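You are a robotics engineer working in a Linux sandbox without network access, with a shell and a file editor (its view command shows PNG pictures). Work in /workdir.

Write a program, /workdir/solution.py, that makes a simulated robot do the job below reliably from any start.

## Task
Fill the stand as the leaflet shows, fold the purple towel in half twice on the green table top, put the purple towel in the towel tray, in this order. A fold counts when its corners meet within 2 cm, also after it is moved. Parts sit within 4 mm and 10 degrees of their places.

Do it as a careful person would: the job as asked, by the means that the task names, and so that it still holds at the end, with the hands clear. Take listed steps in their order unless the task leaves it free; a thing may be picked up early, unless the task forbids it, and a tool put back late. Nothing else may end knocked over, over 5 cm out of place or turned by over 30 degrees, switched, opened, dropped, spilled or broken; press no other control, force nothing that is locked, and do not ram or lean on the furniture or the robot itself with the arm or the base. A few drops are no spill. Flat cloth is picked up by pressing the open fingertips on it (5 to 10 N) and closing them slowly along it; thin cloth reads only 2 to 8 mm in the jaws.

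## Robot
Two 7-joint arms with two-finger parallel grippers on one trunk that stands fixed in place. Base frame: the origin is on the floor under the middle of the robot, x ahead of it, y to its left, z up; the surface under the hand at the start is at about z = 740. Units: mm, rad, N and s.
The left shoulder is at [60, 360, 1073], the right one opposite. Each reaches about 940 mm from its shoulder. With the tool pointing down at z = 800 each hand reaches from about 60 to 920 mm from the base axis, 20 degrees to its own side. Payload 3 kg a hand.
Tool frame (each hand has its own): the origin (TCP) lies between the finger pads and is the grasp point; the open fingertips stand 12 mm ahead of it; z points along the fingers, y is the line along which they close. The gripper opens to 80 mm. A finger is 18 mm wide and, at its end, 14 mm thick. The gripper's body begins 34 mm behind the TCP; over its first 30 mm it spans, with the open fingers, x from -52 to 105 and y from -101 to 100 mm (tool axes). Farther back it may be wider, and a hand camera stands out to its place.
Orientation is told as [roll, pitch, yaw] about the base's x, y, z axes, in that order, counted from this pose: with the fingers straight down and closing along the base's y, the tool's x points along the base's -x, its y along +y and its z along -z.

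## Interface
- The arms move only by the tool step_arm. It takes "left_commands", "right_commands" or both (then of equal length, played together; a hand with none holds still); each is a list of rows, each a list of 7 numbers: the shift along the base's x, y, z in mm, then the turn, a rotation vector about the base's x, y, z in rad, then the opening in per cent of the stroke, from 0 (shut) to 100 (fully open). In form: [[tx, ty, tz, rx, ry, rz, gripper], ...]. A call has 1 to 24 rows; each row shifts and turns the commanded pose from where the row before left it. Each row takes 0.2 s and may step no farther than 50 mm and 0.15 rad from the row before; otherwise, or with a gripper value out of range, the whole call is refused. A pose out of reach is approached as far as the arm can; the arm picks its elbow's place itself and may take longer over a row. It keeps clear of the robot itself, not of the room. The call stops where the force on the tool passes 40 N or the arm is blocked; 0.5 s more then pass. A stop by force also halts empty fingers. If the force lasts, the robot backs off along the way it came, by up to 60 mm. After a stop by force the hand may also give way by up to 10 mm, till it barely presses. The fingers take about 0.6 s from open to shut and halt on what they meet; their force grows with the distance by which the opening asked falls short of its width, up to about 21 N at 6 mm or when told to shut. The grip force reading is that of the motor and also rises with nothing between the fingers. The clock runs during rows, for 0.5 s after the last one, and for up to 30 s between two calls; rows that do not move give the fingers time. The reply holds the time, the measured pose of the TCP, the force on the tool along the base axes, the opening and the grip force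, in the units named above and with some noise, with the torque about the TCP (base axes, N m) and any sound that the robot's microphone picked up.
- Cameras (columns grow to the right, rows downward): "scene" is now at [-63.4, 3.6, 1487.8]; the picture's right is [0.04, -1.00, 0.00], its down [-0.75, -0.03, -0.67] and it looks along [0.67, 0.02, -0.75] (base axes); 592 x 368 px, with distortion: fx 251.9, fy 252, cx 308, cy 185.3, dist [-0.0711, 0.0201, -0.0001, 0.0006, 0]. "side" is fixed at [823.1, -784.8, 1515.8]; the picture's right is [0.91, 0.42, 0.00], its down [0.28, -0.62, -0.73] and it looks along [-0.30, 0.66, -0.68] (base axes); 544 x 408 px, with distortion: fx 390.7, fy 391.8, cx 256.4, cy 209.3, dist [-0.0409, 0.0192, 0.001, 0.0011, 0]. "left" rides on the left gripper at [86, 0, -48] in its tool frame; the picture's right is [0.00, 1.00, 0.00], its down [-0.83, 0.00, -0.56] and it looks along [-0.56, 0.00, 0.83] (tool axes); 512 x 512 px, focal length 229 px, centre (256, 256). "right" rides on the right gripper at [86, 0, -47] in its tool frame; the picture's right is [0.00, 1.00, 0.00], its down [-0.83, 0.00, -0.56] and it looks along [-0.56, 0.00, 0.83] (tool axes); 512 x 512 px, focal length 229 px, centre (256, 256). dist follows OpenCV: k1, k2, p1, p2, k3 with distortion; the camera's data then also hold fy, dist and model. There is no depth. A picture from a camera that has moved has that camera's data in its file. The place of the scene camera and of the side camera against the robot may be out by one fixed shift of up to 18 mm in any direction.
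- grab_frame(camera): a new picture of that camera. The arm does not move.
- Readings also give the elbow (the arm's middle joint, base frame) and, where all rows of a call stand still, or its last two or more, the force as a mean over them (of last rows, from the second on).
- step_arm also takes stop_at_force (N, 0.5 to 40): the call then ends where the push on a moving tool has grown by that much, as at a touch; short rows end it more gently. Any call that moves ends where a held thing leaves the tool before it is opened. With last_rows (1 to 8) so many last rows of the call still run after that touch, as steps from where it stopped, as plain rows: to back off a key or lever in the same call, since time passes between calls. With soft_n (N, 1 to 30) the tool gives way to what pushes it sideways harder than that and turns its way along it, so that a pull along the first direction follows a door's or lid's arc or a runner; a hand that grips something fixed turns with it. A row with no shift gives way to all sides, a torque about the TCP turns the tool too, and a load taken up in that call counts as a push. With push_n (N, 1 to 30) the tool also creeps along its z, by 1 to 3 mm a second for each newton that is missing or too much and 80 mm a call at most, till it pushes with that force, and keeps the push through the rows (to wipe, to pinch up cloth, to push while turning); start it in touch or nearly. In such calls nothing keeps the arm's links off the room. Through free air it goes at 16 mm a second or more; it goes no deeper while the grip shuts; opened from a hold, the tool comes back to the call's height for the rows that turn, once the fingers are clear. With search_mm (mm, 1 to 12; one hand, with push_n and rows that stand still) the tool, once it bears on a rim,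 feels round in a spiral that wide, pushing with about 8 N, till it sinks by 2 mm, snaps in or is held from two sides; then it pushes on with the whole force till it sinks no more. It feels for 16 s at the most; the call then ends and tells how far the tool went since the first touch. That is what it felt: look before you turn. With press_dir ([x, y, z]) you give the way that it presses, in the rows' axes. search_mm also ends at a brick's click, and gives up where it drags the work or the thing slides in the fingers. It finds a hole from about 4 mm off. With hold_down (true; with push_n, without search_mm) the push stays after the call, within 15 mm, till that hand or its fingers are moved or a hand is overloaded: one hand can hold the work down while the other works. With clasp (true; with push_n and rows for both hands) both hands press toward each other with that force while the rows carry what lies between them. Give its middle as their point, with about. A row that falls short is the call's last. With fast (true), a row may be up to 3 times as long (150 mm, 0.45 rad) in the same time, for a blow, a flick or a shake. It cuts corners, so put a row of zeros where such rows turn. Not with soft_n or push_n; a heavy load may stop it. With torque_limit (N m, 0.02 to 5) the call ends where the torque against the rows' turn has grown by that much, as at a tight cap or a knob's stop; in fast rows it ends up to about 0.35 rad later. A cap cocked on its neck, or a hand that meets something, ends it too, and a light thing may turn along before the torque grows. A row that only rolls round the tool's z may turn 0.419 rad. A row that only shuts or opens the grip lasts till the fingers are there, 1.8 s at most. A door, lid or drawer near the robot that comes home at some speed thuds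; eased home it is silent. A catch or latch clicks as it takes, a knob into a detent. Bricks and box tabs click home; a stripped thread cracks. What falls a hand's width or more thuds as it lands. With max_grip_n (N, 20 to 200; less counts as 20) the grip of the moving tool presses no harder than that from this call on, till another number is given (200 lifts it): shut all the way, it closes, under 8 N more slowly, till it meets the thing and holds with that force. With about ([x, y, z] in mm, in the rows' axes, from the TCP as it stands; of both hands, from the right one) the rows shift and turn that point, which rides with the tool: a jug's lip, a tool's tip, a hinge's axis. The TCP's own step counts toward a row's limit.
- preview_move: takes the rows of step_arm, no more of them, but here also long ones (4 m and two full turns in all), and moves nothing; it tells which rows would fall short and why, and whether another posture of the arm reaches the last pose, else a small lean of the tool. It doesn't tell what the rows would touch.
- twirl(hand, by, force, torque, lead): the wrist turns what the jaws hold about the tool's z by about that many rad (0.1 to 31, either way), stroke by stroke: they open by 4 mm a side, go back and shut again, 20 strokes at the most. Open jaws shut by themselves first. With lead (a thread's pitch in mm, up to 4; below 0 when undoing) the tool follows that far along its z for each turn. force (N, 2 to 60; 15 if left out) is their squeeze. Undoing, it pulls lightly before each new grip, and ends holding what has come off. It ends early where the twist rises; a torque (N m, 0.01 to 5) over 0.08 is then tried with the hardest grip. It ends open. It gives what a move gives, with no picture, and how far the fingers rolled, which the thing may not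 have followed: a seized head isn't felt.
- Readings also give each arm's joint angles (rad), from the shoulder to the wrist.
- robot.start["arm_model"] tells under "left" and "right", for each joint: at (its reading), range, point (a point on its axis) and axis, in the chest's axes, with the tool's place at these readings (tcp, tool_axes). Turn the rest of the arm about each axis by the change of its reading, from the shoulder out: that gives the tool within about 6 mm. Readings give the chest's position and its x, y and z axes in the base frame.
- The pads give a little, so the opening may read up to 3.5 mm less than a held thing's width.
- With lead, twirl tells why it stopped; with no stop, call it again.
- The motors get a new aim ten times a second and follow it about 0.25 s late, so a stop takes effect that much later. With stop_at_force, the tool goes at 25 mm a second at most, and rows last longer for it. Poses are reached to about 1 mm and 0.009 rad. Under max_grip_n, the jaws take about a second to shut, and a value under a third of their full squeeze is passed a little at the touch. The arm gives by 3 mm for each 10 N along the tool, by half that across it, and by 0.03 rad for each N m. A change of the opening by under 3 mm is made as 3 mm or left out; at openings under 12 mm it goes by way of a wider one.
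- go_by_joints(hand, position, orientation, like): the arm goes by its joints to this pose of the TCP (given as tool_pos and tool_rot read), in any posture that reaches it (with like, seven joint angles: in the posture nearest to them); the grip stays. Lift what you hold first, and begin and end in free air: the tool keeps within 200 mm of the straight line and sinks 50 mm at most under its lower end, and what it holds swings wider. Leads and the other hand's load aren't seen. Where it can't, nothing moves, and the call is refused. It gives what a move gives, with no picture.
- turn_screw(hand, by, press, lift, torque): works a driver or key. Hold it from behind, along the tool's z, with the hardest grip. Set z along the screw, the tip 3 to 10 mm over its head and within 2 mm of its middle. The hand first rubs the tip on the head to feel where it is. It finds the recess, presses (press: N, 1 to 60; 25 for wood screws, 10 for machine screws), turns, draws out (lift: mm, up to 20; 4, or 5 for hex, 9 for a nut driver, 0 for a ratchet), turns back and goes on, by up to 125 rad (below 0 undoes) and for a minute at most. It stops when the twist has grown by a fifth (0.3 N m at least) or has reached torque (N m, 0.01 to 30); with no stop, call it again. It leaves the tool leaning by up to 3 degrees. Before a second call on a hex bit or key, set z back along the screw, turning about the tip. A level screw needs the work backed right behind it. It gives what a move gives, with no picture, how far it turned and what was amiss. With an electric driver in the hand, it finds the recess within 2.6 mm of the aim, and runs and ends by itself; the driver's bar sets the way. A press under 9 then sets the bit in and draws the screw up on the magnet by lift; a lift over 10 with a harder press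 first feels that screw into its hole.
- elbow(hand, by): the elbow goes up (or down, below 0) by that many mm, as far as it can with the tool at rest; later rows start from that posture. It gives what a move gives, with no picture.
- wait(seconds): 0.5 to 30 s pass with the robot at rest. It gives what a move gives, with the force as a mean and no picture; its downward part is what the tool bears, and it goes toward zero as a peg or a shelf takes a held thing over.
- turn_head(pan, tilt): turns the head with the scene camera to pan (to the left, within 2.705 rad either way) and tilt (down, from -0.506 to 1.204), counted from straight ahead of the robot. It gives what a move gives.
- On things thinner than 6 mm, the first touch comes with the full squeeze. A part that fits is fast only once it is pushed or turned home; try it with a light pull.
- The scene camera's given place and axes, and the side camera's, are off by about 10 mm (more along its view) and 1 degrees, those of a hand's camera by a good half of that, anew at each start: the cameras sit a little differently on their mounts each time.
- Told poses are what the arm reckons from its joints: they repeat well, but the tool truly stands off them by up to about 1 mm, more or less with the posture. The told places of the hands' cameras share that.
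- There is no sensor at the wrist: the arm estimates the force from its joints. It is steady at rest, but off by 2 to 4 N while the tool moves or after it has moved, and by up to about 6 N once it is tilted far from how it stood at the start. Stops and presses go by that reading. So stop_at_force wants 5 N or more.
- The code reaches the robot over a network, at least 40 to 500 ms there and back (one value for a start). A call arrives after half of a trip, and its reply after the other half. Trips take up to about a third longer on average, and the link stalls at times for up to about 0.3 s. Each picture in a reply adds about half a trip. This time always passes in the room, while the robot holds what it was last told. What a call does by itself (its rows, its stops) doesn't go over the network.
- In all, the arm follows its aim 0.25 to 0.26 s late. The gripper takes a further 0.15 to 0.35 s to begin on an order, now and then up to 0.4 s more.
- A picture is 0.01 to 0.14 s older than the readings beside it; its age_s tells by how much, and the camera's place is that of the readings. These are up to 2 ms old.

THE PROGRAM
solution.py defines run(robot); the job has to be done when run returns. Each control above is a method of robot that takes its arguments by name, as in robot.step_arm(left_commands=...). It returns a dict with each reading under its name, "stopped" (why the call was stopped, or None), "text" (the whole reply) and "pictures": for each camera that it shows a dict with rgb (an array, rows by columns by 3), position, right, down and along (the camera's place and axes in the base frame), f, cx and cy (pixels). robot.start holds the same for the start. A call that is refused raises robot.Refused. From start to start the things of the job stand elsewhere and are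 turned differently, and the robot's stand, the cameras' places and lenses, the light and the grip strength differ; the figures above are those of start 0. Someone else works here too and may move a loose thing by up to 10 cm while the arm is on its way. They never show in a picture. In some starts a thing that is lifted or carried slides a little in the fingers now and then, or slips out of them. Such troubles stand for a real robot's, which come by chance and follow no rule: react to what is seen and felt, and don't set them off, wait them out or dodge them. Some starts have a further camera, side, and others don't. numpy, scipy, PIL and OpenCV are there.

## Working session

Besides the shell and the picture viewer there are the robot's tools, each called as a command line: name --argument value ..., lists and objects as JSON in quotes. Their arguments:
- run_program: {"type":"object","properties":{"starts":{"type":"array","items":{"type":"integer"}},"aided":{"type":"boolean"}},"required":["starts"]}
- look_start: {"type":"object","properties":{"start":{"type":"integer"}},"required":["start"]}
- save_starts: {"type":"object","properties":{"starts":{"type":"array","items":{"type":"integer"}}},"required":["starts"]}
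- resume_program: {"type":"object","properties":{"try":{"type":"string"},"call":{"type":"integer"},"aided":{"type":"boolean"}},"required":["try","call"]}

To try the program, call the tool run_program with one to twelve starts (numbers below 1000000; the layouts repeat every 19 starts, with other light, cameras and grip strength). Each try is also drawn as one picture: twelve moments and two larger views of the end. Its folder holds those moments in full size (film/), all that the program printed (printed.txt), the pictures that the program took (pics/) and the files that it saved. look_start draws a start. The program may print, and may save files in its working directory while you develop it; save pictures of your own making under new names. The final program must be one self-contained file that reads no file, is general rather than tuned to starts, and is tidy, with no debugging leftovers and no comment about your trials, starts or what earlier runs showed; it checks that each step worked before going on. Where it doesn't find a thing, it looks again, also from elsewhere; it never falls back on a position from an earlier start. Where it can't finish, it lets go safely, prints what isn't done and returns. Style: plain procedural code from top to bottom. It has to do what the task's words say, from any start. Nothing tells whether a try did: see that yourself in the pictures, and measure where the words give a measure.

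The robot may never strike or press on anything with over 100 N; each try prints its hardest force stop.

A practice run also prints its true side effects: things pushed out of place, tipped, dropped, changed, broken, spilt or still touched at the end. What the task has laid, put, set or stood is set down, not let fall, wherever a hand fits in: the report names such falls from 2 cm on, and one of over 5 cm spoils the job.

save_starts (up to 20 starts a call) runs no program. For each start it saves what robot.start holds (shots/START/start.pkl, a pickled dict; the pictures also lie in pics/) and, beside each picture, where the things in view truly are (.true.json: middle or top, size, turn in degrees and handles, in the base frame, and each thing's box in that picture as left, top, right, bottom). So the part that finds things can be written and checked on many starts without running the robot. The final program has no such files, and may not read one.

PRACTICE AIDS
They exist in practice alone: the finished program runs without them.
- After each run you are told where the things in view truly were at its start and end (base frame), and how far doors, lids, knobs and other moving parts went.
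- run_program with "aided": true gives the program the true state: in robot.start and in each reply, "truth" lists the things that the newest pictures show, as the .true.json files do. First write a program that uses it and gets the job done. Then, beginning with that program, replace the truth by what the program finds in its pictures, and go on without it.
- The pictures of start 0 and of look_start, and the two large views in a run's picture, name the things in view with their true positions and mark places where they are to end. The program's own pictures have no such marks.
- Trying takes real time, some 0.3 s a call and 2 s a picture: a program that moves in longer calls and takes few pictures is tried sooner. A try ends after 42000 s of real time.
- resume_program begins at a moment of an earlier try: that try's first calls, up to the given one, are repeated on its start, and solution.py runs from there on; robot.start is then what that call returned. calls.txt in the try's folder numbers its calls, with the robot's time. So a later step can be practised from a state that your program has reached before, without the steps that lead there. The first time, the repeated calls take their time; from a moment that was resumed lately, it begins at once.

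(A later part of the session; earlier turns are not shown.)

```bash
cd /workdir; cat src/p4_spread.py
```

```text
# ---------------------------------------------------------------- seeing the towel

TOWEL_LENGTH, TOWEL_WIDTH = 457.0, 274.0
DIAGONAL = float(np.hypot(TOWEL_LENGTH, TOWEL_WIDTH))
STRIP, PACKET = (136.0, 453.0), (138.0, 228.0)
CELL = 2.0
SPACING = 3.0


def even_outline(points):
    """A closed line as evenly spaced points, counterclockwise."""
    points = gaussian_filter1d(points, 1.0, axis=0, mode="wrap")
    points = points if cv2.contourArea(points.astype(np.float32), True) > 0 else points[::-1]
    points = np.vstack([points, points[:1]])
    lengths = np.r_[0, np.cumsum(np.linalg.norm(np.diff(points, axis=0), axis=1))]
    marks = np.arange(0, lengths[-1], SPACING)
    return np.c_[np.interp(marks, lengths, points[:, 0]), np.interp(marks, lengths, points[:, 1])]


def fit_line(points):
    """The direction of the best line, from the first point to the last, and the scatter about it."""
    _, spread, directions = np.linalg.svd(points - points.mean(axis=0))
    return directions[0] * np.sign(directions[0] @ (points[-1] - points[0])), spread[1] / np.sqrt(len(points))


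def outline_corners(outline, cloth):
    """Where the outline juts out: the tip, its angle and legs, the way inward and how unlike a flat corner it is."""
    back, ahead = np.roll(outline, 12, axis=0) - outline, np.roll(outline, -12, axis=0) - outline
    angles = (np.arctan2(back[:, 1], back[:, 0]) - np.arctan2(ahead[:, 1], ahead[:, 0])) % (2 * np.pi)
    corners = []
    for index in np.flatnonzero((angles == minimum_filter1d(angles, 21, mode="wrap")) & (angles < 2.4)):
        legs, scatter = zip(*(fit_line(np.take(outline, index + way * np.arange(3, 24), axis=0, mode="wrap"))
                              for way in (1, -1)))
        near = cloth[np.linalg.norm(cloth - outline[index], axis=1) < 60]
        corners.append(SimpleNamespace(tip=outline[index], angle=angles[index], legs=legs,
                                       inward=unit(near.mean(axis=0) - outline[index]),
                                       flaw=abs(legs[0] @ legs[1]) / 0.3 + max(scatter) / 3))
    return corners


def towel_shape(scene, views, z=TABLE + 4):
    """What the views show of the towel from above, at this height; None where they show none."""
    (x0, y0), (x1, y1) = scene.table
    xs, ys = np.arange(x0 - 40, x1, CELL), np.arange(y0, y1, CELL)
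    cells = lattice(xs, ys).reshape(len(xs), len(ys), 2)
    tint = np.fmin.reduce([sample(view, view.tone[..., :2].min(axis=2), at_height(cells, z)) for view in views])
    patch = binary_fill_holes(largest_patch(tint > 0.24))
    if patch.sum() * CELL ** 2 < 5000:
        return None
    fine = cv2.resize(patch.astype(np.uint8) * 255, None, fx=4, fy=4, interpolation=cv2.INTER_LINEAR) > 127
    border = max(cv2.findContours(fine.astype(np.uint8), cv2.RETR_EXTERNAL, cv2.CHAIN_APPROX_NONE)[0], key=len)
    outline = even_outline(cells[0, 0] + CELL * (border[::4, 0, ::-1] - 1.5) / 4)
    cloth = cells[patch]
    place, half = best_rectangle(outline)
    return SimpleNamespace(views=views, outline=outline, cloth=cloth, middle=cloth.mean(axis=0), place=place,
                           size=2 * half, area=len(cloth) * CELL ** 2, corners=outline_corners(outline, cloth),
                           whole=np.isfinite(tint[binary_dilation(patch)]).all())


def best_rectangle(outline):
    """The rectangle that fits the outline: its place, with y along its length, and its half sizes."""
    middle, sizes, degrees = cv2.minAreaRect(outline.astype(np.float32))
    yaw = near_angle(np.radians(degrees) + (np.pi / 2 if sizes[0] > sizes[1] else 0), 0.0, np.pi)
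    fit = least_squares(lambda v: np.max(np.abs(turned(outline - v[:2], -v[2])) - v[3:], axis=1),
                        [*middle, yaw, min(sizes) / 2, max(sizes) / 2], loss="soft_l1", x_scale=[1, 1, 0.01, 1, 1])
    return fit.x[:3], fit.x[3:]


def rectangle_corners(towel):
    """The outline's four corners: near and far at its right end, near and far at its left end."""
    corners = []
    for along, across in lattice([-1, 1], [-1, 1]):
        index = np.argmax(towel.outline @ turned((across, along), towel.place[2]))
        legs = [np.take(towel.outline, index + way * np.arange(3, 12), axis=0, mode="wrap") for way in (1, -1)]
        local = [turned(leg - towel.place[:2], -towel.place[2]) for leg in legs]
        side, end = local if along * across < 0 else local[::-1]
        corners.append(placed((side[:, 0].mean(), end[:, 1].mean()), towel.place))
    return np.reshape(corners, (2, 2, 2))


def raggedness(towel):
    """How far the outline and its rectangle lie from each other at the worst."""
    local, half = turned(towel.outline - towel.place[:2], -towel.place[2]), towel.size / 2
    at_corners = np.linalg.norm(local - lattice([-1, 1], [-1, 1])[:, None] * half, axis=2).min(axis=1)
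    return max(np.abs(np.max(np.abs(local) - half, axis=1)).max(), at_corners.max())


def lies_flat(towel):
    return np.abs(towel.size - (TOWEL_WIDTH, TOWEL_LENGTH)).max() < 10 and raggedness(towel) < 12


def edge_share(towel, start, end):
    """The share of the line between two points along which an edge of the cloth shows."""
    across = np.arange(-20, 21, 2.0)[:, None] * heading(bearing(end - start) + np.pi / 2)
    probes = at_height(np.linspace(start, end, 36)[3:-3, None] + across, TABLE + 8)
    values = np.array([sample(view, view.tone[..., 2], probes) for view in towel.views])
    return np.mean(np.any(np.abs(values[..., 2:] - values[..., :-2]) > 0.07, axis=(0, 2)))


def within_reach(hand, pose):
    """The pose, shifted toward the shoulder or away from it as far as the arm needs."""
    for _ in range(40):
        outward = pose[:2] - shoulder(hand)[:2]
        if reach_margin(hand, pose) < 10:
            pose = shifted(pose, 10 * unit(outward) * np.sign(400 - np.linalg.norm(outward)))
    return pose


def see_towel(bot, scene, z=TABLE + 4):
    """Look at the towel from above with both hands."""
    views = []
    for shift in (0, 0, -120, 120):
        middle = scene.towel[:, :2].mean(axis=0) if len(scene.towel) else np.array([520.0, -50.0])
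        spots = {hand: middle + (60 + shift, 170 * SIDE[hand]) for hand in HANDS}
        travel(bot, {hand: within_reach(hand, pose_at(spots[hand], 1110, 0.0, 0.3)) for hand in HANDS}, opening=STROKE)
        views += [look(bot, hand) for hand in HANDS]
        towel = towel_shape(scene, views, z)
        scene.towel = at_height(towel.cloth[::40], TABLE + 10) if towel else np.zeros((0, 3))
        if towel and towel.whole:
            follow_furnishings(scene, views)
            return towel
    raise Unfinished("the towel was not found")


# ---------------------------------------------------------------- handling cloth

TOUCH = TABLE + 15
PINCH_GAP = 42.0
FOLD_GAP = 48.0
CLOSING_STEP = 3.6
HEM = PINCH_GAP / 2 + 10
INSET = 22.0
DRAG = 55.0
LEAN, STEEP_LEAN = 0.28, 0.44
STILL = np.zeros(2)


def holding(bot):
    """The hands that have something between their shut fingers."""
    return [hand for hand in HANDS if not bot.opening[hand] and finger_gap(bot, hand) > 1.2]


def pinch(bot, poses, gap=PINCH_GAP, inward=STILL):
    """Press the open fingertips on the cloth and close them along it; the one that lies inward stays in place."""
    if not travel(bot, {hand: raised(pose, 25) for hand, pose in poses.items()}, opening=gap):
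        return
    move(bot, poses, step=5, stop_at_force=7, max_grip_n=200)
    set_fingers(bot, poses, [gap] * 5, push_n=8)
    while gap > 0 and not set_fingers(bot, poses, [*np.arange(gap - CLOSING_STEP, 5, -CLOSING_STEP), 0],
                                      inward * CLOSING_STEP / 2, push_n=8):
        gap = min(gap - 2 * CLOSING_STEP, max(finger_gap(bot, hand) for hand in poses))
    set_fingers(bot, poses, [0])


def take_hold(bot, scene, poses, inward):
    """Pinch with each hand, going farther inward where it gets no cloth; tells whether all hold some."""
    points = obstacles(scene)
    for deeper, wider, turn in ((0, 0, 0.0), (10, 8, 0.0), (22, 16, 0.5)):
        tries = {hand: shifted(pose, deeper * inward[hand]) + [0, 0, 0, turn * SIDE[hand], 0, 0]
                 for hand, pose in poses.items() if hand not in holding(bot)}
        if tries and hands_fit(tries, points, 5, PINCH_GAP + wider):
            pinch(bot, tries, PINCH_GAP + wider)
            move(bot, {hand: raised(tool_pose(bot, hand), 15) for hand in tries})
    return set(poses) <= set(holding(bot))


def release(bot, hands, forward=STILL, gap=PINCH_GAP, draw_back=25.0):
    """Open the fingers, with the rear one staying in place, and lift them off the cloth."""
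    set_fingers(bot, hands, np.linspace(4, gap + 8, 5)[1:], forward * (gap / 2 - 4) / 4)
    poses = {hand: tool_pose(bot, hand) for hand in hands}
    backs = {hand: pose - np.r_[draw_back * tool_axes(pose)[:, 2], 0, 0, 0] for hand, pose in poses.items()}
    move(bot, {hand: [back, at_level(back, max(back[2], TRAVEL))] for hand, back in backs.items()}, step=30)


def give_up_hold(bot):
    """Lower what the hands still hold until it bears on something, and open them."""
    poses = {hand: tool_pose(bot, hand) for hand in holding(bot)}
    if poses:
        lows = {hand: pose_at(pose, min(pose[2], TABLE + 140), pose[3]) for hand, pose in poses.items()}
        move(bot, lows, step=30)
        move(bot, {hand: at_level(pose, TABLE + 30) for hand, pose in lows.items()}, step=5, stop_at_force=7)
    shut = [hand for hand in HANDS if not bot.opening[hand]]
    if shut:
        release(bot, shut, gap=min(max(PINCH_GAP, *(finger_gap(bot, hand) for hand in shut)), STROKE - 8))


def drape_way(end, forward, hang):
    """The poses that lay cloth, which hangs this far down from the hand, by drawing it forward to the end."""
    run = hang + DRAG - (end[2] - TABLE)
    stations = ((run + 55, hang + 24), (run, hang), (run - 60, hang - 25), (run - 110, hang - 60))
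    return np.array([at_level(shifted(end, -back * forward), TABLE + height) for back, height in stations] + [end])


def roll_toward(pose, way):
    """The sign of the roll that points the fingers this way."""
    return np.sign(heading(pose[3] + np.pi / 2) @ way)


def edge_poses(mat, across, span, z, lean=LEAN):
    """Both hands on a line along the mat, closing across it, with their cameras outward."""
    return {hand: pose_at(placed((across, SIDE[hand] * span / 2), mat), z, mat[2] - SIDE[hand] * np.pi / 2, lean)
            for hand in HANDS}


def hands_fit(poses, points, room, gap=PINCH_GAP):
    return all(can_take(hand, pose) and clearance(pose, gap, points) > room for hand, pose in poses.items())


def ways_fit(ways, points, room, gap=PINCH_GAP):
    return all(hands_fit({hand: pose}, points, room, gap) for hand in ways for pose in ways[hand])


def choose_mat(scene, width, near_length, far_length, workable):
    """A roomy, workable place for a towel of this size, with y along its near and its far side."""
    points = obstacles(scene)
    plan_view = points[np.unique(np.round(points[:, :2] / 12), axis=0, return_index=True)[1], :2]
    corners = np.array([(-width, near_length), (-width, -near_length), (width, far_length), (width, -far_length)]) / 2
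    front, back = max(scene.table[0, 0], 235), scene.table[1, 0]

    def rate(spots, yaw):
        local = turned(plan_view, -yaw) - turned(spots, -yaw)[:, None]
        length = (near_length + far_length) / 2 + (far_length - near_length) * local[..., 0] / width
        room = np.maximum(np.abs(local[..., 0]) - width / 2, np.abs(local[..., 1]) - length / 2).min(axis=1)
        tips = spots[:, None] + turned(corners, yaw)
        off_shoulders = np.linalg.norm(np.abs(tips) - shoulder("left")[:2], axis=2) - 250
        room = np.minimum(room, np.min([tips[..., 0] - front, back - tips[..., 0], off_shoulders], axis=(0, 2)))
        worth = (np.minimum(room, 35) + 2 * np.minimum(room, 10) - 20 * abs(yaw)
                 - 0.07 * np.linalg.norm(spots - (front + 190, 0), axis=1))
        return [(value, np.r_[spot, yaw]) for value, spot in zip(worth, spots)]

    def best(options):
        mats = (mat for _, mat in sorted(options, key=lambda option: -option[0])[:2500])
        return next((mat for mat in mats if workable(mat, points)), None)

    spots = lattice(np.arange(front + width / 2, 760, 15), np.arange(-210, 211, 15))
    rough = best([option for yaw in np.radians(np.arange(-30, 31, 10)) for option in rate(spots, yaw)])
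    if rough is None:
        raise Unfinished("there is no room for the towel")
    return best([option for turn in (-0.09, 0, 0.09) for option in rate(spots_round(rough, 24, 3), rough[2] + turn)])


# ---------------------------------------------------------------- spreading the towel

EDGE_SPAN, DIAGONAL_SPAN = TOWEL_LENGTH - 2 * INSET, DIAGONAL - 70
LAST_HEIGHT, LAST_ROLL = 45.0, 0.5


def span_of(bot):
    return np.linalg.norm(tool_pose(bot, "left")[:3] - tool_pose(bot, "right")[:3])


def spreading_ways(mat, lead, span):
    """Ways that lay the hanging towel forward (lead 1) or backward (-1) on the mat.

    At their end the fingers point ahead, so that the hem beyond them isn't tucked under.
    """
    forward, ways = lead * heading(mat[2]), {}
    for hand, end in edge_poses(mat, lead * (TOWEL_WIDTH / 2 - HEM - 12), span, TABLE + LAST_HEIGHT).items():
        way = drape_way(end, forward, TOWEL_WIDTH - HEM + 20)
        way = np.insert(way, 4, 0.4 * way[3] + 0.6 * way[4], axis=0)
        way[4:, 5] = LAST_ROLL * roll_toward(end, forward)
        ways[hand] = [within_reach(hand, pose) for pose in way[:-1]] + [way[-1]]
    return ways


def lay_between_hands(bot, mat, lead, longest):
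    """Draw the towel taut between both hands, hanging free, and lay it down."""
    def starts(span):
        return {hand: way[0] for hand, way in spreading_ways(mat, lead, span).items()}

    poses = {hand: tool_pose(bot, hand) for hand in HANDS}
    move(bot, {hand: [at_level((3 * poses[hand] + start) / 4, max(poses[hand][2], TABLE + 170)), start]
               for hand, start in starts(min(span_of(bot), longest) - 8).items()}, step=30)
    taut = len(holding(bot)) < 2 or not move(bot, starts(longest), step=2.5, stop_at_force=6)
    ways = spreading_ways(mat, lead, span_of(bot) - 8 * taut)
    for stage in (slice(None), slice(-2, None)):
        if move(bot, {hand: way[stage] for hand, way in ways.items()}, step=22):
            release(bot, HANDS, lead * heading(mat[2]))
            return


def corner_pose(scene, hand, spot, yaw, turns=(0, 0.3, -0.3, 0.6, -0.6)):
    """A pose to pinch at the spot with about this yaw that keeps clear of other things; None if there is none."""
    points = obstacles(scene)
    tries = [pose_at(spot, TOUCH, wrist_yaw(hand, spot, yaw + turn), lean)
             for turn in turns for lean in (LEAN, 0.0, STEEP_LEAN)]
    return next((pose for pose in tries if hands_fit({hand: pose}, points, 10)), None)


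def tip_pose(scene, hand, corner):
    """A pose to pinch across a corner, if it can be with the camera toward the tip."""
    return corner_pose(scene, hand, corner.tip + 40 * corner.inward, bearing(corner.inward),
                       (0, 0.4, -0.4, 0.8, -0.8, np.pi, np.pi + 0.5, np.pi - 0.5))


def plan_edges(scene, towel):
    """Pairs of corners that look like the ends of a long edge, the best first, with the poses to pinch them."""
    plans = []
    for right, left in permutations(towel.corners, 2):
        chord = left.tip - right.tip
        distance, along = np.linalg.norm(chord), unit(chord)
        flat = [corner for corner, way in ((right, along), (left, -along))
                if corner.flaw < 1.4 and max(leg @ way for leg in corner.legs) > 0.97]
        if not (flat and along[1] > 0.55 and -75 < distance - TOWEL_LENGTH < 25):
            continue
        forward = turned(along, -np.pi / 2)
        lead = -np.sign(flat[0].inward @ forward)
        corners, poses = {"left": left, "right": right}, {}
        for hand, corner in corners.items():
            square = -SIDE[hand] * INSET * along - lead * HEM * forward
            spot = corner.tip + (square if corner.flaw < 1.4 else 40 * corner.inward)
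            poses[hand] = corner_pose(scene, hand, spot, bearing(-SIDE[hand] * along))
        if all(pose is not None for pose in poses.values()):
            worth = 3 * edge_share(towel, right.tip, left.tip) + len(flat) - abs(distance - TOWEL_LENGTH) / 60
            plans.append(SimpleNamespace(worth=worth, poses=poses, lead=lead,
                                         inward={hand: corner.inward for hand, corner in corners.items()}))
    return sorted(plans, key=lambda plan: -plan.worth)


def lay_by_edge(bot, scene, plan):
    """Take the towel by the ends of a long edge and lay it open."""
    def workable(mat, points):
        lines = (edge_poses(mat, across, EDGE_SPAN, TOUCH) for across in np.array([-1, 0, 1]) * (TOWEL_WIDTH / 2 - HEM))
        return (all(hands_fit(line, points, 6) for line in lines)
                and ways_fit(spreading_ways(mat, plan.lead, EDGE_SPAN), points, 5))

    mat = choose_mat(scene, TOWEL_WIDTH, TOWEL_LENGTH, TOWEL_LENGTH, workable)
    if take_hold(bot, scene, plan.poses, plan.inward):
        scene.towel = at_height(mat[None, :2], TABLE)
        lay_between_hands(bot, mat, plan.lead, EDGE_SPAN)


def take_corner(bot, scene, corners):
    """Pinch the first of the corners that a hand can get at; returns that hand, or None."""
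    for corner in corners:
        for hand in HANDS if corner.tip[1] > 60 else HANDS[::-1]:
            pose = tip_pose(scene, hand, corner)
            if pose is not None:
                park(bot, [OTHER[hand]])
                return hand if take_hold(bot, scene, {hand: pose}, {hand: corner.inward}) else None
    raise Unfinished("no corner of the towel is in reach")


def trail(bot, hand, mat, hang, last_height):
    """Hang the towel from the hand and lower it along the mat, so that its lowest tip trails; returns the way forward."""
    forward, now = SIDE[hand] * heading(mat[2] + np.pi / 2), tool_pose(bot, hand)
    way = drape_way(pose_at(mat[:2] + 130 * forward, TABLE + last_height, mat[2] - SIDE[hand] * np.pi / 2), forward, hang)
    way += within_reach(hand, way[0]) - way[0]
    move(bot, {hand: [raised(now, 80), at_level((now + way[0]) / 2, TABLE + 400), way[0]]}, step=30)
    move(bot, {hand: way[1:]}, step=22)
    return forward


def hindmost(corners, forward):
    return sorted(corners, key=lambda corner: corner.tip @ forward + 25 * corner.angle)


def take_trailing_tip(bot, scene, hand, forward):
    """Pinch the tip that trails behind the other hand, if it lies far enough behind."""
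    held = tool_pose(bot, OTHER[hand])
    over_tip = pose_at(held[:2] - 280 * forward, TABLE + 220, wrist_yaw(hand, held, held[3] + np.pi))
    if not travel(bot, {hand: within_reach(hand, over_tip)}, opening=STROKE):
        return False
    lying = towel_shape(scene, [look(bot, hand)], TABLE + 8)
    for corner in hindmost(lying.corners if lying else [], forward):
        pose = tip_pose(scene, hand, corner)
        if (held[:2] - corner.tip) @ forward > 145 and pose is not None:
            return take_hold(bot, scene, {hand: pose}, {hand: corner.inward})
    return False


def lay_by_diagonal(bot, scene, towel):
    """Take the towel by two opposite corners and lay it down.

    Wherever it hangs from, its lowest tip is a true corner; if it hangs short, that tip is taken instead.
    """
    mat = choose_mat(scene, TOWEL_WIDTH, DIAGONAL, DIAGONAL - 140,
                     lambda mat, points: ways_fit(spreading_ways(mat, -1, DIAGONAL_SPAN), points, 10))
    corners = sorted(towel.corners, key=lambda corner: 15 * corner.angle - np.linalg.norm(corner.tip - towel.middle))
    for _ in range(3):
        hand = take_corner(bot, scene, corners)
        if not hand:
            return
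        scene.towel = at_height(mat[None, :2], TABLE)
        forward = trail(bot, hand, mat, DIAGONAL - 25, 290)
        if hand not in holding(bot):
            return
        if take_trailing_tip(bot, scene, OTHER[hand], forward):
            lay_between_hands(bot, mat, -1, DIAGONAL_SPAN)
            return
        park(bot, [OTHER[hand]])
        trail(bot, hand, mat, 330, 45)
        give_up_hold(bot)
        corners = hindmost(see_towel(bot, scene).corners, forward)


def hem_poses(scene, towel):
    """Both hands on the middles of the flat towel's short hems; None if they don't fit there."""
    right, left = rectangle_corners(towel).mean(axis=1)
    line, span = np.r_[(right + left) / 2, bearing(left - right) - np.pi / 2], np.linalg.norm(left - right) - 2 * INSET
    tries = [edge_poses(line, 0, span, TOUCH, lean) for lean in (LEAN, STEEP_LEAN)]
    return next((poses for poses in tries if hands_fit(poses, obstacles(scene), 6, FOLD_GAP)), None)


def spread_towel(bot, scene):
    """Lift and lay the towel by its corners until it lies flat, with room to fold it.

    Held by two opposite corners it comes to lie folded along the diagonal, which shows the ends of a long edge.
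    Held by those it comes to lie open.
    """
    best_share, idle = 0.0, 0
    for _ in range(16):
        towel = see_towel(bot, scene)
        if lies_flat(towel) and hem_poses(scene, towel):
            return towel
        share = towel.area / (TOWEL_LENGTH * TOWEL_WIDTH)
        best_share, idle = (share, 0) if share > best_share + 0.04 else (best_share, idle + 1)
        plans = plan_edges(scene, towel) if idle < (2 if share < 0.8 else 6) else []
        if plans:
            lay_by_edge(bot, scene, plans[0])
        else:
            lay_by_diagonal(bot, scene, towel)
            best_share = 0.0
        give_up_hold(bot)
    raise Unfinished("the towel could not be spread")
```

```bash
cd /workdir; cat src/p2_see.py
```

```text
# ---------------------------------------------------------------- pictures

# A pixel's tone is log(red / green), log(blue / green) and log(green), counted from the table's.
GREEN, WHITE, WOOD, PINK, PURPLE, ORANGE, YELLOW, BLUE, GREY = (1 << bit for bit in range(9))
PALETTE = {GREEN: (0.0, 0.0), WHITE: (0.17, 0.07), WOOD: (0.38, -0.30), PINK: (0.45, 0.15),
           PURPLE: (0.45, 0.48), ORANGE: (0.74, -0.64), YELLOW: (0.29, -0.90), BLUE: (-0.32, 0.48)}
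ANY = 511
# Mixes of red, green and blue that grow across an edge.
BRIGHTER, DARKER, LESS_RED, LESS_PALE = (0.6, 0.4, 0.0), (-0.7, -0.3, 0.0), (-1.0, 1.0, 0.0), (0.0, -0.5, -0.5)


def read_picture(bot, hand, picture):
    rgb = cv2.GaussianBlur(np.asarray(picture["rgb"], np.float32), (0, 0), 0.7)
    logs = np.log(rgb + 6)
    tone = np.dstack([logs[..., 0] - logs[..., 1], logs[..., 2] - logs[..., 1], logs[..., 1]])
    sparse = tone[::4, ::4].reshape(-1, 3)
    green = sparse[(sparse[:, 0] < 0) & (sparse[:, 0] - sparse[:, 1] < 0.3) & (sparse[:, 1] < -0.05)
                   & (sparse[:, 0] + sparse[:, 1] < -0.24) & (sparse[:, 2] > 3.8)]
    if len(green) > 600:
        bot.table_tone[hand] = np.median(green, axis=0)
    tone -= bot.table_tone[hand]
    distances = [(tone[..., 0] - a) ** 2 + (tone[..., 1] - b) ** 2 for a, b in PALETTE.values()]
    colour = np.array(list(PALETTE), np.uint16)[np.argmin(distances, axis=0)]
    colour[(colour == WHITE) & (tone[..., 2] < -0.35)] = GREY
    pose, half_gap = tool_pose(bot, hand), finger_gap(bot, hand) / 2
    own_outline = np.array([(12, half_gap, 15), (-10, half_gap - 3, 12), (25, 0, -34)]) @ tool_axes(pose).T + pose[:3]
    view = SimpleNamespace(hand=hand, rgb=rgb, tone=tone, colour=colour, focal=float(picture["f"]),
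                           centre=np.array([picture["cx"], picture["cy"]], float) - 0.5, own_outline=own_outline,
                           told_origin=np.array(picture["position"], float),
                           told_axes=np.array([picture[k] for k in ("right", "down", "along")], float))
    return correct_view(view, bot.mount_error[hand])


def correct_view(view, error):
    """Apply the mount error of the camera: a shift in mm and a turn in mrad, in its own axes."""
    view.origin = view.told_origin + error[:3] @ view.told_axes
    view.axes = Rotation.from_rotvec(error[3:] / 1000).as_matrix() @ view.told_axes
    return view


def look(bot, hand):
    return read_picture(bot, hand, bot.robot.grab_frame(camera=hand)["pictures"][hand])


def project(view, points):
    local = (points - view.origin) @ view.axes.T
    return view.focal * local[..., :2] / np.maximum(local[..., 2:], 1e-3) + view.centre


def in_sight(view, pixels):
    """Which pixels lie in the picture, clear of the hand's own fingers and body."""
    fingertip, pad, body = project(view, view.own_outline)
    aside = np.abs(pixels[..., 0] - view.centre[0])
    last_row = np.where(aside < pad[0] - view.centre[0] - abs(body[0] - view.centre[0]),
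                        min(body[1], 2 * view.centre[1] - 1), fingertip[1] - 4)
    return (aside < view.centre[0] - 1) & (pixels[..., 1] >= 1) & (pixels[..., 1] <= last_row)


def colours_at(view, points):
    """The colour seen toward each point; 0 where the point is not in sight."""
    pixels = project(view, points)
    seen = in_sight(view, pixels)
    index = np.where(seen[..., None], pixels + 0.5, 0).astype(int)
    return view.colour[index[..., 1], index[..., 0]] * seen


def sample(view, layer, points):
    """A layer of the view toward the points; not a number where they are out of sight."""
    pixels = project(view, points)
    values = map_coordinates(layer, [pixels[..., 1], pixels[..., 0]], order=1, mode="nearest")
    return np.where(in_sight(view, pixels), values, np.nan)


def table_points(view, z=TABLE):
    """For each pixel, the x and y at which its ray comes down to this height."""
    rows, columns = np.indices(view.colour.shape)
    rays = at_height((np.dstack([columns, rows]) - view.centre) / view.focal, 1.0) @ view.axes
    return view.origin[:2] + rays[..., :2] * (z - view.origin[2]) / np.minimum(rays[..., 2:], -1e-3)


def viewpoint(target, yaw, pitch, distance, right=0.0, down=-0.2):
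    """The tool pose whose camera has the target at this distance and place in the picture."""
    pose = pose_at((0, 0), 0, yaw, pitch)
    ray = unit(np.array([-0.56 - 0.83 * down, right, 0.83 - 0.56 * down]))
    pose[:3] = target - tool_axes(pose) @ (CAMERA_IN_TOOL + distance * ray)
    return pose


# ---------------------------------------------------------------- shapes of the things

def circle(radius, z, count, centre=(0, 0)):
    """Points of a level circle and their outward normals."""
    normals = at_height(heading(np.arange(count) * 2 * np.pi / count).T, 0)
    return at_height(centre, TABLE + z) + radius * normals, normals


def rectangle(x0, x1, y0, y1, z, count, sides=range(4)):
    """Points on the sides of a level rectangle and their outward normals."""
    corners = np.array([(x1, y0), (x1, y1), (x0, y1), (x0, y0), (x1, y0)], float)
    shares = np.linspace(0.12, 0.88, count)[:, None]
    points = [corners[i] + shares * (corners[i + 1] - corners[i]) for i in sides]
    normals = [np.tile(heading(i * np.pi / 2), (count, 1)) for i in sides]
    return at_height(np.vstack(points), TABLE + z), at_height(np.vstack(normals), 0)


def facing_up(points):
    points = np.atleast_2d(np.array(points, float))
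    return points, np.tile([0.0, 0.0, 1.0], (len(points), 1))


def surface(patches, turns=0.0):
    """A thing's look: points, normals and the colours they may show, and the turns to try."""
    return SimpleNamespace(points=np.vstack([p for (p, _), _ in patches]),
                           normals=np.vstack([n for (_, n), _ in patches]),
                           colours=np.concatenate([[c] * len(p) for (p, _), c in patches]).astype(np.uint16),
                           turns=np.atleast_1d(turns))


def outline(inner=(), outer=()):
    """A thing's edges: points, normals and the mix that grows outward across each.

    An outer edge counts only where the wall under it is hidden.
    """
    pieces = [*inner, *outer]
    points = np.vstack([p for (p, _), _ in pieces])
    return SimpleNamespace(points=points, normals=np.vstack([n for (_, n), _ in pieces]),
                           mixes=np.vstack([[mix] * len(p) for (p, _), mix in pieces]),
                           inner=np.arange(len(points)) < sum(len(p) for (p, _), _ in inner))


def column(radius, height):
    """Points all over an upright cylinder."""
    return np.vstack([circle(radius, z, int(radius) + 4)[0] for z in np.arange(height, 0, -14)])


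ALL_ROUND = np.arange(-np.pi, np.pi, np.pi / 24)
HALF_ROUND = ALL_ROUND[12:36]
STAND_TOP = TABLE + 22
STAND_FLOOR = TABLE + 6
BEAKER_HOLE = (0.0, 63.5)
BOTTLE_HOLES = {ORANGE: (-43.0, -6.5), BLUE: (0.0, -6.5), YELLOW: (43.0, -6.5)}
SOAP_DISH = (0.0, -65.3)

STAND = SimpleNamespace(
    name="stand",
    look=surface([(facing_up(lattice([0, -56, -28, 28, 56], [22, 30], [STAND_TOP])), WOOD),
                  (facing_up(lattice([-56, -38, 38, 56], [50, 70, 90], [STAND_TOP])), WOOD),
                  (facing_up(lattice([-56, -20, 20, 56], [-55, -72, -90], [STAND_FLOOR])), WOOD | PINK),
                  (facing_up(circle(5, 17, 8, BOTTLE_HOLES[BLUE])[0]), BLUE | GREY | WHITE),
                  (facing_up(rectangle(-76, 76, -109, 109, 12, 7)[0]), ANY - WOOD)], ALL_ROUND),
    edges=outline(inner=[(circle(25.7, 22, 36, BEAKER_HOLE), BRIGHTER),
                         *((circle(14.4, 22, 20, hole), BRIGHTER) for hole in BOTTLE_HOLES.values()),
                         (rectangle(-34.4, 34.4, -88.8, -41.7, 14, 8), BRIGHTER)],
                  outer=[(rectangle(-64, 64, -34, 97.5, 22, 16, range(3)), LESS_RED)]),
    hull=np.vstack([lattice(np.linspace(-64, 64, 12), np.linspace(-34, 98, 12), [STAND_TOP]),
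                    rectangle(-38, 38, -92, -38, 14, 9)[0], rectangle(-64, 64, -98, -34, 6, 12)[0]]))

TRAY_FLOOR = TABLE + 4
TRAY = SimpleNamespace(
    name="tray",
    look=surface([(facing_up(lattice([0, -60, 60], [0, -100, 100], [TRAY_FLOOR])), WHITE | GREY | PURPLE),
                  (facing_up(rectangle(-100, 100, -140, 140, 15, 8)[0]), WHITE | GREY),
                  (facing_up(rectangle(-122, 122, -162, 162, 15, 8)[0]), GREEN | PURPLE)], HALF_ROUND),
    edges=outline(outer=[(rectangle(-110, 110, -150, 150, 25, 30), DARKER)]),
    hull=np.vstack([rectangle(-110, 110, -150, 150, 25, 20)[0], lattice([-108, 108], [-148, 148], [TABLE + 25])]))


def on_leaflet(across, up):
    """Points of the leaning leaflet, from the middle of its lower edge."""
    spots = lattice(across, up)
    return np.c_[0.47 * spots[:, 1], spots[:, 0], TABLE + 0.88 * spots[:, 1]]


LEAFLET = SimpleNamespace(
    name="leaflet",
    look=surface([(facing_up(on_leaflet(np.linspace(-200, 200, 20), [7])), WHITE),
                  (facing_up(on_leaflet([-202, 202], [20, 40, 70, 100, 140, 180, 230, 280])), WHITE),
                  (facing_up(lattice([-8], np.linspace(-200, 200, 20), [TABLE])), GREEN),
                  (facing_up(lattice([0, 5, 10], [-220, 220], [TABLE])), GREEN)], np.linspace(-0.5, 0.5, 11)),
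    hull=np.vstack([on_leaflet(np.linspace(-212, 212, 29), np.linspace(0, 302, 21)),
                    lattice(np.linspace(0, 195, 14), [-212, 212], [TABLE + 5])]))


def make_stance(look, edges, hull, grip_height, holds, tipping=None, tight_holds=()):
    """One way in which a part can rest.

    A hold is the hand's turn against the part, its offset and the width between the fingers. Tipping turns
    the part toward its first stance: the hand's lean before and after, and its height then.
    """
    return SimpleNamespace(look=look, edges=edges, hull=hull, height=hull[:, 2].max() - TABLE, grip_height=grip_height,
                           holds=holds, tipping=tipping, tight_holds=tight_holds)


def round_part(name, hint, upright, lying, edges, hull, width, grip_height, seat):
    """A part that stands on a round foot. When it lies, its top points along its x."""
    height, radius = hull[:, 2].max() - TABLE, width / 2
    laid_hull = np.c_[hull[:, 2] - TABLE - height / 2, hull[:, 1], TABLE + radius - hull[:, 0]]
    return SimpleNamespace(name=name, hint=hint, seat=seat, stances=[
        make_stance(upright, edges, hull, grip_height, [(0.0, 0.0, width)]),
        make_stance(lying, None, laid_hull, radius + 3.5,
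                    [(np.pi, height / 2 - grip_height, width), *((turn, 0.0, width) for turn in (0.0, np.pi))],
                    (-0.35, np.pi / 2 - 0.35, grip_height), [(turn, 0.0, height) for turn in (np.pi / 2, -np.pi / 2)])])


def bottle(name, colour):
    cap = np.vstack([[0, 0, TABLE + 76], circle(5.5, 76, 8)[0]])
    hint = surface([(facing_up(circle(10, z, 6)[0]), colour) for z in (6, 13, 52)])
    upright = surface([(facing_up(cap), WHITE), (facing_up(circle(12, 56, 12)[0]), colour),
                       (circle(13.3, 8, 12), colour), (circle(13.3, 34, 8), WHITE | GREY),
                       (facing_up(circle(17, 76, 8)[0]), ANY - WHITE)])
    lying = surface([(facing_up(lattice([-6, 4, -14, 28, 35], [0, -5, 5], [TABLE + 23])), WHITE | GREY),
                     (facing_up(lattice([-35, -28, -22, 14, 18], [0, -8, 8], [TABLE + 24])), colour),
                     (facing_up(rectangle(-43, 43, -18, 18, 13, 4)[0]), ANY - colour - WHITE)], ALL_ROUND)
    return round_part(name, hint, upright, lying, outline(outer=[(circle(9, 76, 28), LESS_PALE)]),
                      np.vstack([column(13.5, 60), circle(9, 76, 12)[0]]), 27.0, 50.0, BOTTLE_HOLES[colour])


def beaker():
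    hint = surface([(facing_up(circle(radius, 35, 10)[0]), WHITE | GREY) for radius in (14, 21)])
    upright = surface([(facing_up(circle(24.2, 75, 20)[0]), WHITE), (facing_up(circle(9, 75, 8)[0]), GREY | GREEN),
                       (facing_up(circle(15, 75, 8)[0]), GREY | WHITE), (circle(25, 40, 8), WHITE | GREY),
                       (facing_up(circle(33, 75, 16)[0]), GREEN | GREY | PURPLE | WOOD)])
    lying = surface([(facing_up(lattice([0, -17, 17, -34, 34], [0, -15, 15], [TABLE + 46])), WHITE),
                     (facing_up(rectangle(-42, 42, -30, 30, 35, 5)[0]), GREEN | PURPLE | WOOD)], HALF_ROUND)
    edges = outline(inner=[(circle(22.8, 75, 36), BRIGHTER)], outer=[(circle(26.2, 75, 36), DARKER)])
    return round_part("beaker", hint, upright, lying, edges, column(25.7, 75), 51.0, 56.0, BEAKER_HOLE)


def soap_stance(length, width, height, tipping=None):
    x, y = length / 2, width / 2
    look = surface([(facing_up(lattice([0, 5 - x, x - 5], [0, 5 - y, y - 5], [TABLE + height])), PINK),
                    (facing_up(rectangle(4 - x, x - 4, 4 - y, y - 4, height, 4)[0]), PINK),
                    (facing_up(rectangle(-x - 7, x + 7, -y - 7, y + 7, height - 11, 4)[0]), ANY - PINK)], HALF_ROUND)
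    holds = [(turn, offset, length) for offset in (0.0, -7.0) for turn in (np.pi / 2, -np.pi / 2)]
    return make_stance(look, outline(outer=[(rectangle(-x, x, -y, y, height - 4, 12), LESS_RED)]),
                       lattice(np.linspace(-x, x, 7), np.linspace(-y, y, 5), [TABLE + height]), max(23.0, height - 14),
                       holds + [(0.0, 0.0, width), (np.pi, 0.0, width)], tipping)


def soap():
    return SimpleNamespace(name="soap", hint=surface([(facing_up(circle(14, 20, 12)[0]), PINK)]), seat=SOAP_DISH,
                           stances=[soap_stance(64, 42, 22), soap_stance(64, 22, 42, (-0.25, 0.8, 23.0))])


def leaflet_parts():
    """The parts, in the order of the leaflet's steps."""
    return [beaker(), bottle("shampoo", ORANGE), bottle("bath foam", BLUE), bottle("lotion", YELLOW), soap()]


# ---------------------------------------------------------------- finding things

def likeness(views, shape, spots, yaw, lift=0.0):
    """For each spot, the share of the shape's points in sight that show their colour there."""
    normals = turned(shape.normals, yaw)
    points = turned(shape.points, yaw)[None] + at_height(spots, lift)[:, None]
    hits, seen = np.zeros(len(spots)), np.zeros(len(spots))
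    for view in views:
        colours = colours_at(view, points)
        colours[np.einsum("spk,pk->sp", view.origin - points, normals) <= 0] = 0
        hits += np.count_nonzero(colours & shape.colours, axis=1)
        seen += np.count_nonzero(colours, axis=1)
    return hits / np.maximum(seen, 0.6 * len(shape.points))


def find(views, shape, spots, spacing, lift=0.0):
    """The place among the spots where the shape fits the views best, and its likeness."""
    if len(shape.turns) > 1:
        middles = at_height(spots, shape.points[0, 2] + lift)
        spots = spots[np.any([colours_at(view, middles) > GREEN for view in views], axis=0)]
    if not len(spots):
        return np.zeros(3), 0.0
    scores = np.array([likeness(views, shape, spots, yaw, lift) for yaw in shape.turns])
    turn, spot = np.unravel_index(scores.argmax(), scores.shape)
    steps = np.linspace(-1.5, 1.5, 9)
    turns = shape.turns[turn] + (steps * 0.09 if len(shape.turns) > 1 else np.zeros(1))
    spots = spots[spot] + lattice(steps * spacing, steps * spacing)
    scores = np.array([likeness(views, shape, spots, yaw, lift) for yaw in turns])
    turn, spot = np.nonzero(scores >= scores.max() - 0.02)
    return np.r_[spots[spot].mean(axis=0), turns[turn].mean()], scores.max()


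def spots_round(xy, reach, spacing):
    steps = np.arange(-reach, reach + 1, spacing)
    return np.asarray(xy[:2]) + lattice(steps, steps)


def trace_edges(view, edges, place, reach, lift=0.0):
    """Where the edges show in the view: which were found, their pixels and normals there."""
    points = placed(edges.points, place) + [0, 0, lift]
    normals = turned(edges.normals, place[2])
    pixels = project(view, points)
    along = project(view, points + np.cross(normals, [0, 0, 1])) - pixels
    across = along[:, ::-1] * [-1, 1] / np.linalg.norm(along, axis=1, keepdims=True)
    across *= np.sign(np.sum((project(view, points + normals) - pixels) * across, axis=1, keepdims=True))
    offsets = np.arange(-reach - 1, reach + 1.01, 0.5)
    probes = pixels[:, None] + across[:, None] * offsets[:, None]
    values = sum(map_coordinates(view.rgb[..., k], [probes[..., 1], probes[..., 0]], order=1, mode="nearest")
                 * edges.mixes[:, k:k + 1] for k in range(3))
    slope = values[:, 2:] - values[:, :-2]
    peak = np.argmax(slope[:, 1:-1], axis=1) + 1
    before, best, after = (slope[np.arange(len(peak)), peak + k] for k in (-1, 0, 1))
    shift = offsets[peak + 1] + np.clip((before - after) / np.minimum(before - 2 * best + after, -1e-6), -2, 2) / 4
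    wall_hidden = np.sum((view.origin - points) * normals, axis=1) < 0
    found = (best > 3) & in_sight(view, pixels) & (edges.inner | wall_hidden)
    return found, (pixels + across * shift[:, None])[found], across[found]


def edge_errors(view, edges, place, lift, traced):
    found, pixels, across = traced
    return np.sum((project(view, placed(edges.points[found], place) + [0, 0, lift]) - pixels) * across, axis=1)


def fit_edges(view, edges, place, lift=0.0, loose_height=False):
    """The place refined on the edges in the view, the height shift, and the share of edges that agree."""
    guess = np.r_[place, lift]
    stiffness = np.array([0.01, 0.01, 0.5, 0.02 if loose_height else 100.0])
    for reach in (9, 6, 3, 2):
        traced = trace_edges(view, edges, guess[:3], reach, guess[3])
        if traced[0].sum() < 12:
            return place, lift, 0.0
        start = np.r_[guess[:3], lift]
        guess = least_squares(lambda v: np.r_[edge_errors(view, edges, v[:3], v[3], traced), (v - start) * stiffness],
                              guess, loss="cauchy", f_scale=reach / 5, x_scale=[1, 1, 0.01, 1]).x
    agree = np.abs(edge_errors(view, edges, guess[:3], guess[3], traced)) < 0.85
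    return guess[:3], guess[3], agree.sum() / len(edges.points)


def calibrate(bot, views, thing):
    """Find how a hand's camera truly sits, from its views of a thing; tells whether that worked."""
    def errors(values):
        misses = [edge_errors(correct_view(view, values[4:]), thing.edges, values[:3], values[3], edges)
                  for view, edges in traced]
        return np.concatenate(misses + [values[4:] * (0.06, 0.06, 0.02, 0.03, 0.03, 0.03), values[3:4]])

    values = np.r_[thing.place, np.zeros(7)]
    for lifts, reach in (((0, -10, 10, -20, 20), 32), ((0,), 8)):
        traced = []
        for view in views:
            rough = [(*find([view], thing.look, spots_round(values, reach, 8), 6, lift), lift) for lift in lifts]
            place, _, lift = max(rough, key=lambda found: found[1])
            place, lift, agree = fit_edges(view, thing.edges, place, lift, loose_height=True)
            place[2] = near_angle(place[2], thing.place[2], np.pi)
            if agree > 0.3:
                traced.append((view, trace_edges(view, thing.edges, place, 2, lift)))
        if len(traced) < 4:
            return False
        values = least_squares(errors, values, loss="soft_l1", f_scale=0.5).x
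        values = least_squares(errors, values, loss="cauchy", f_scale=0.4).x
        views = [correct_view(view, values[4:]) for view in views]
    if np.median(np.abs(errors(values))) > 0.35:
        return False
    thing.place, bot.mount_error[views[0].hand] = values[:3], values[4:]
    return True
```

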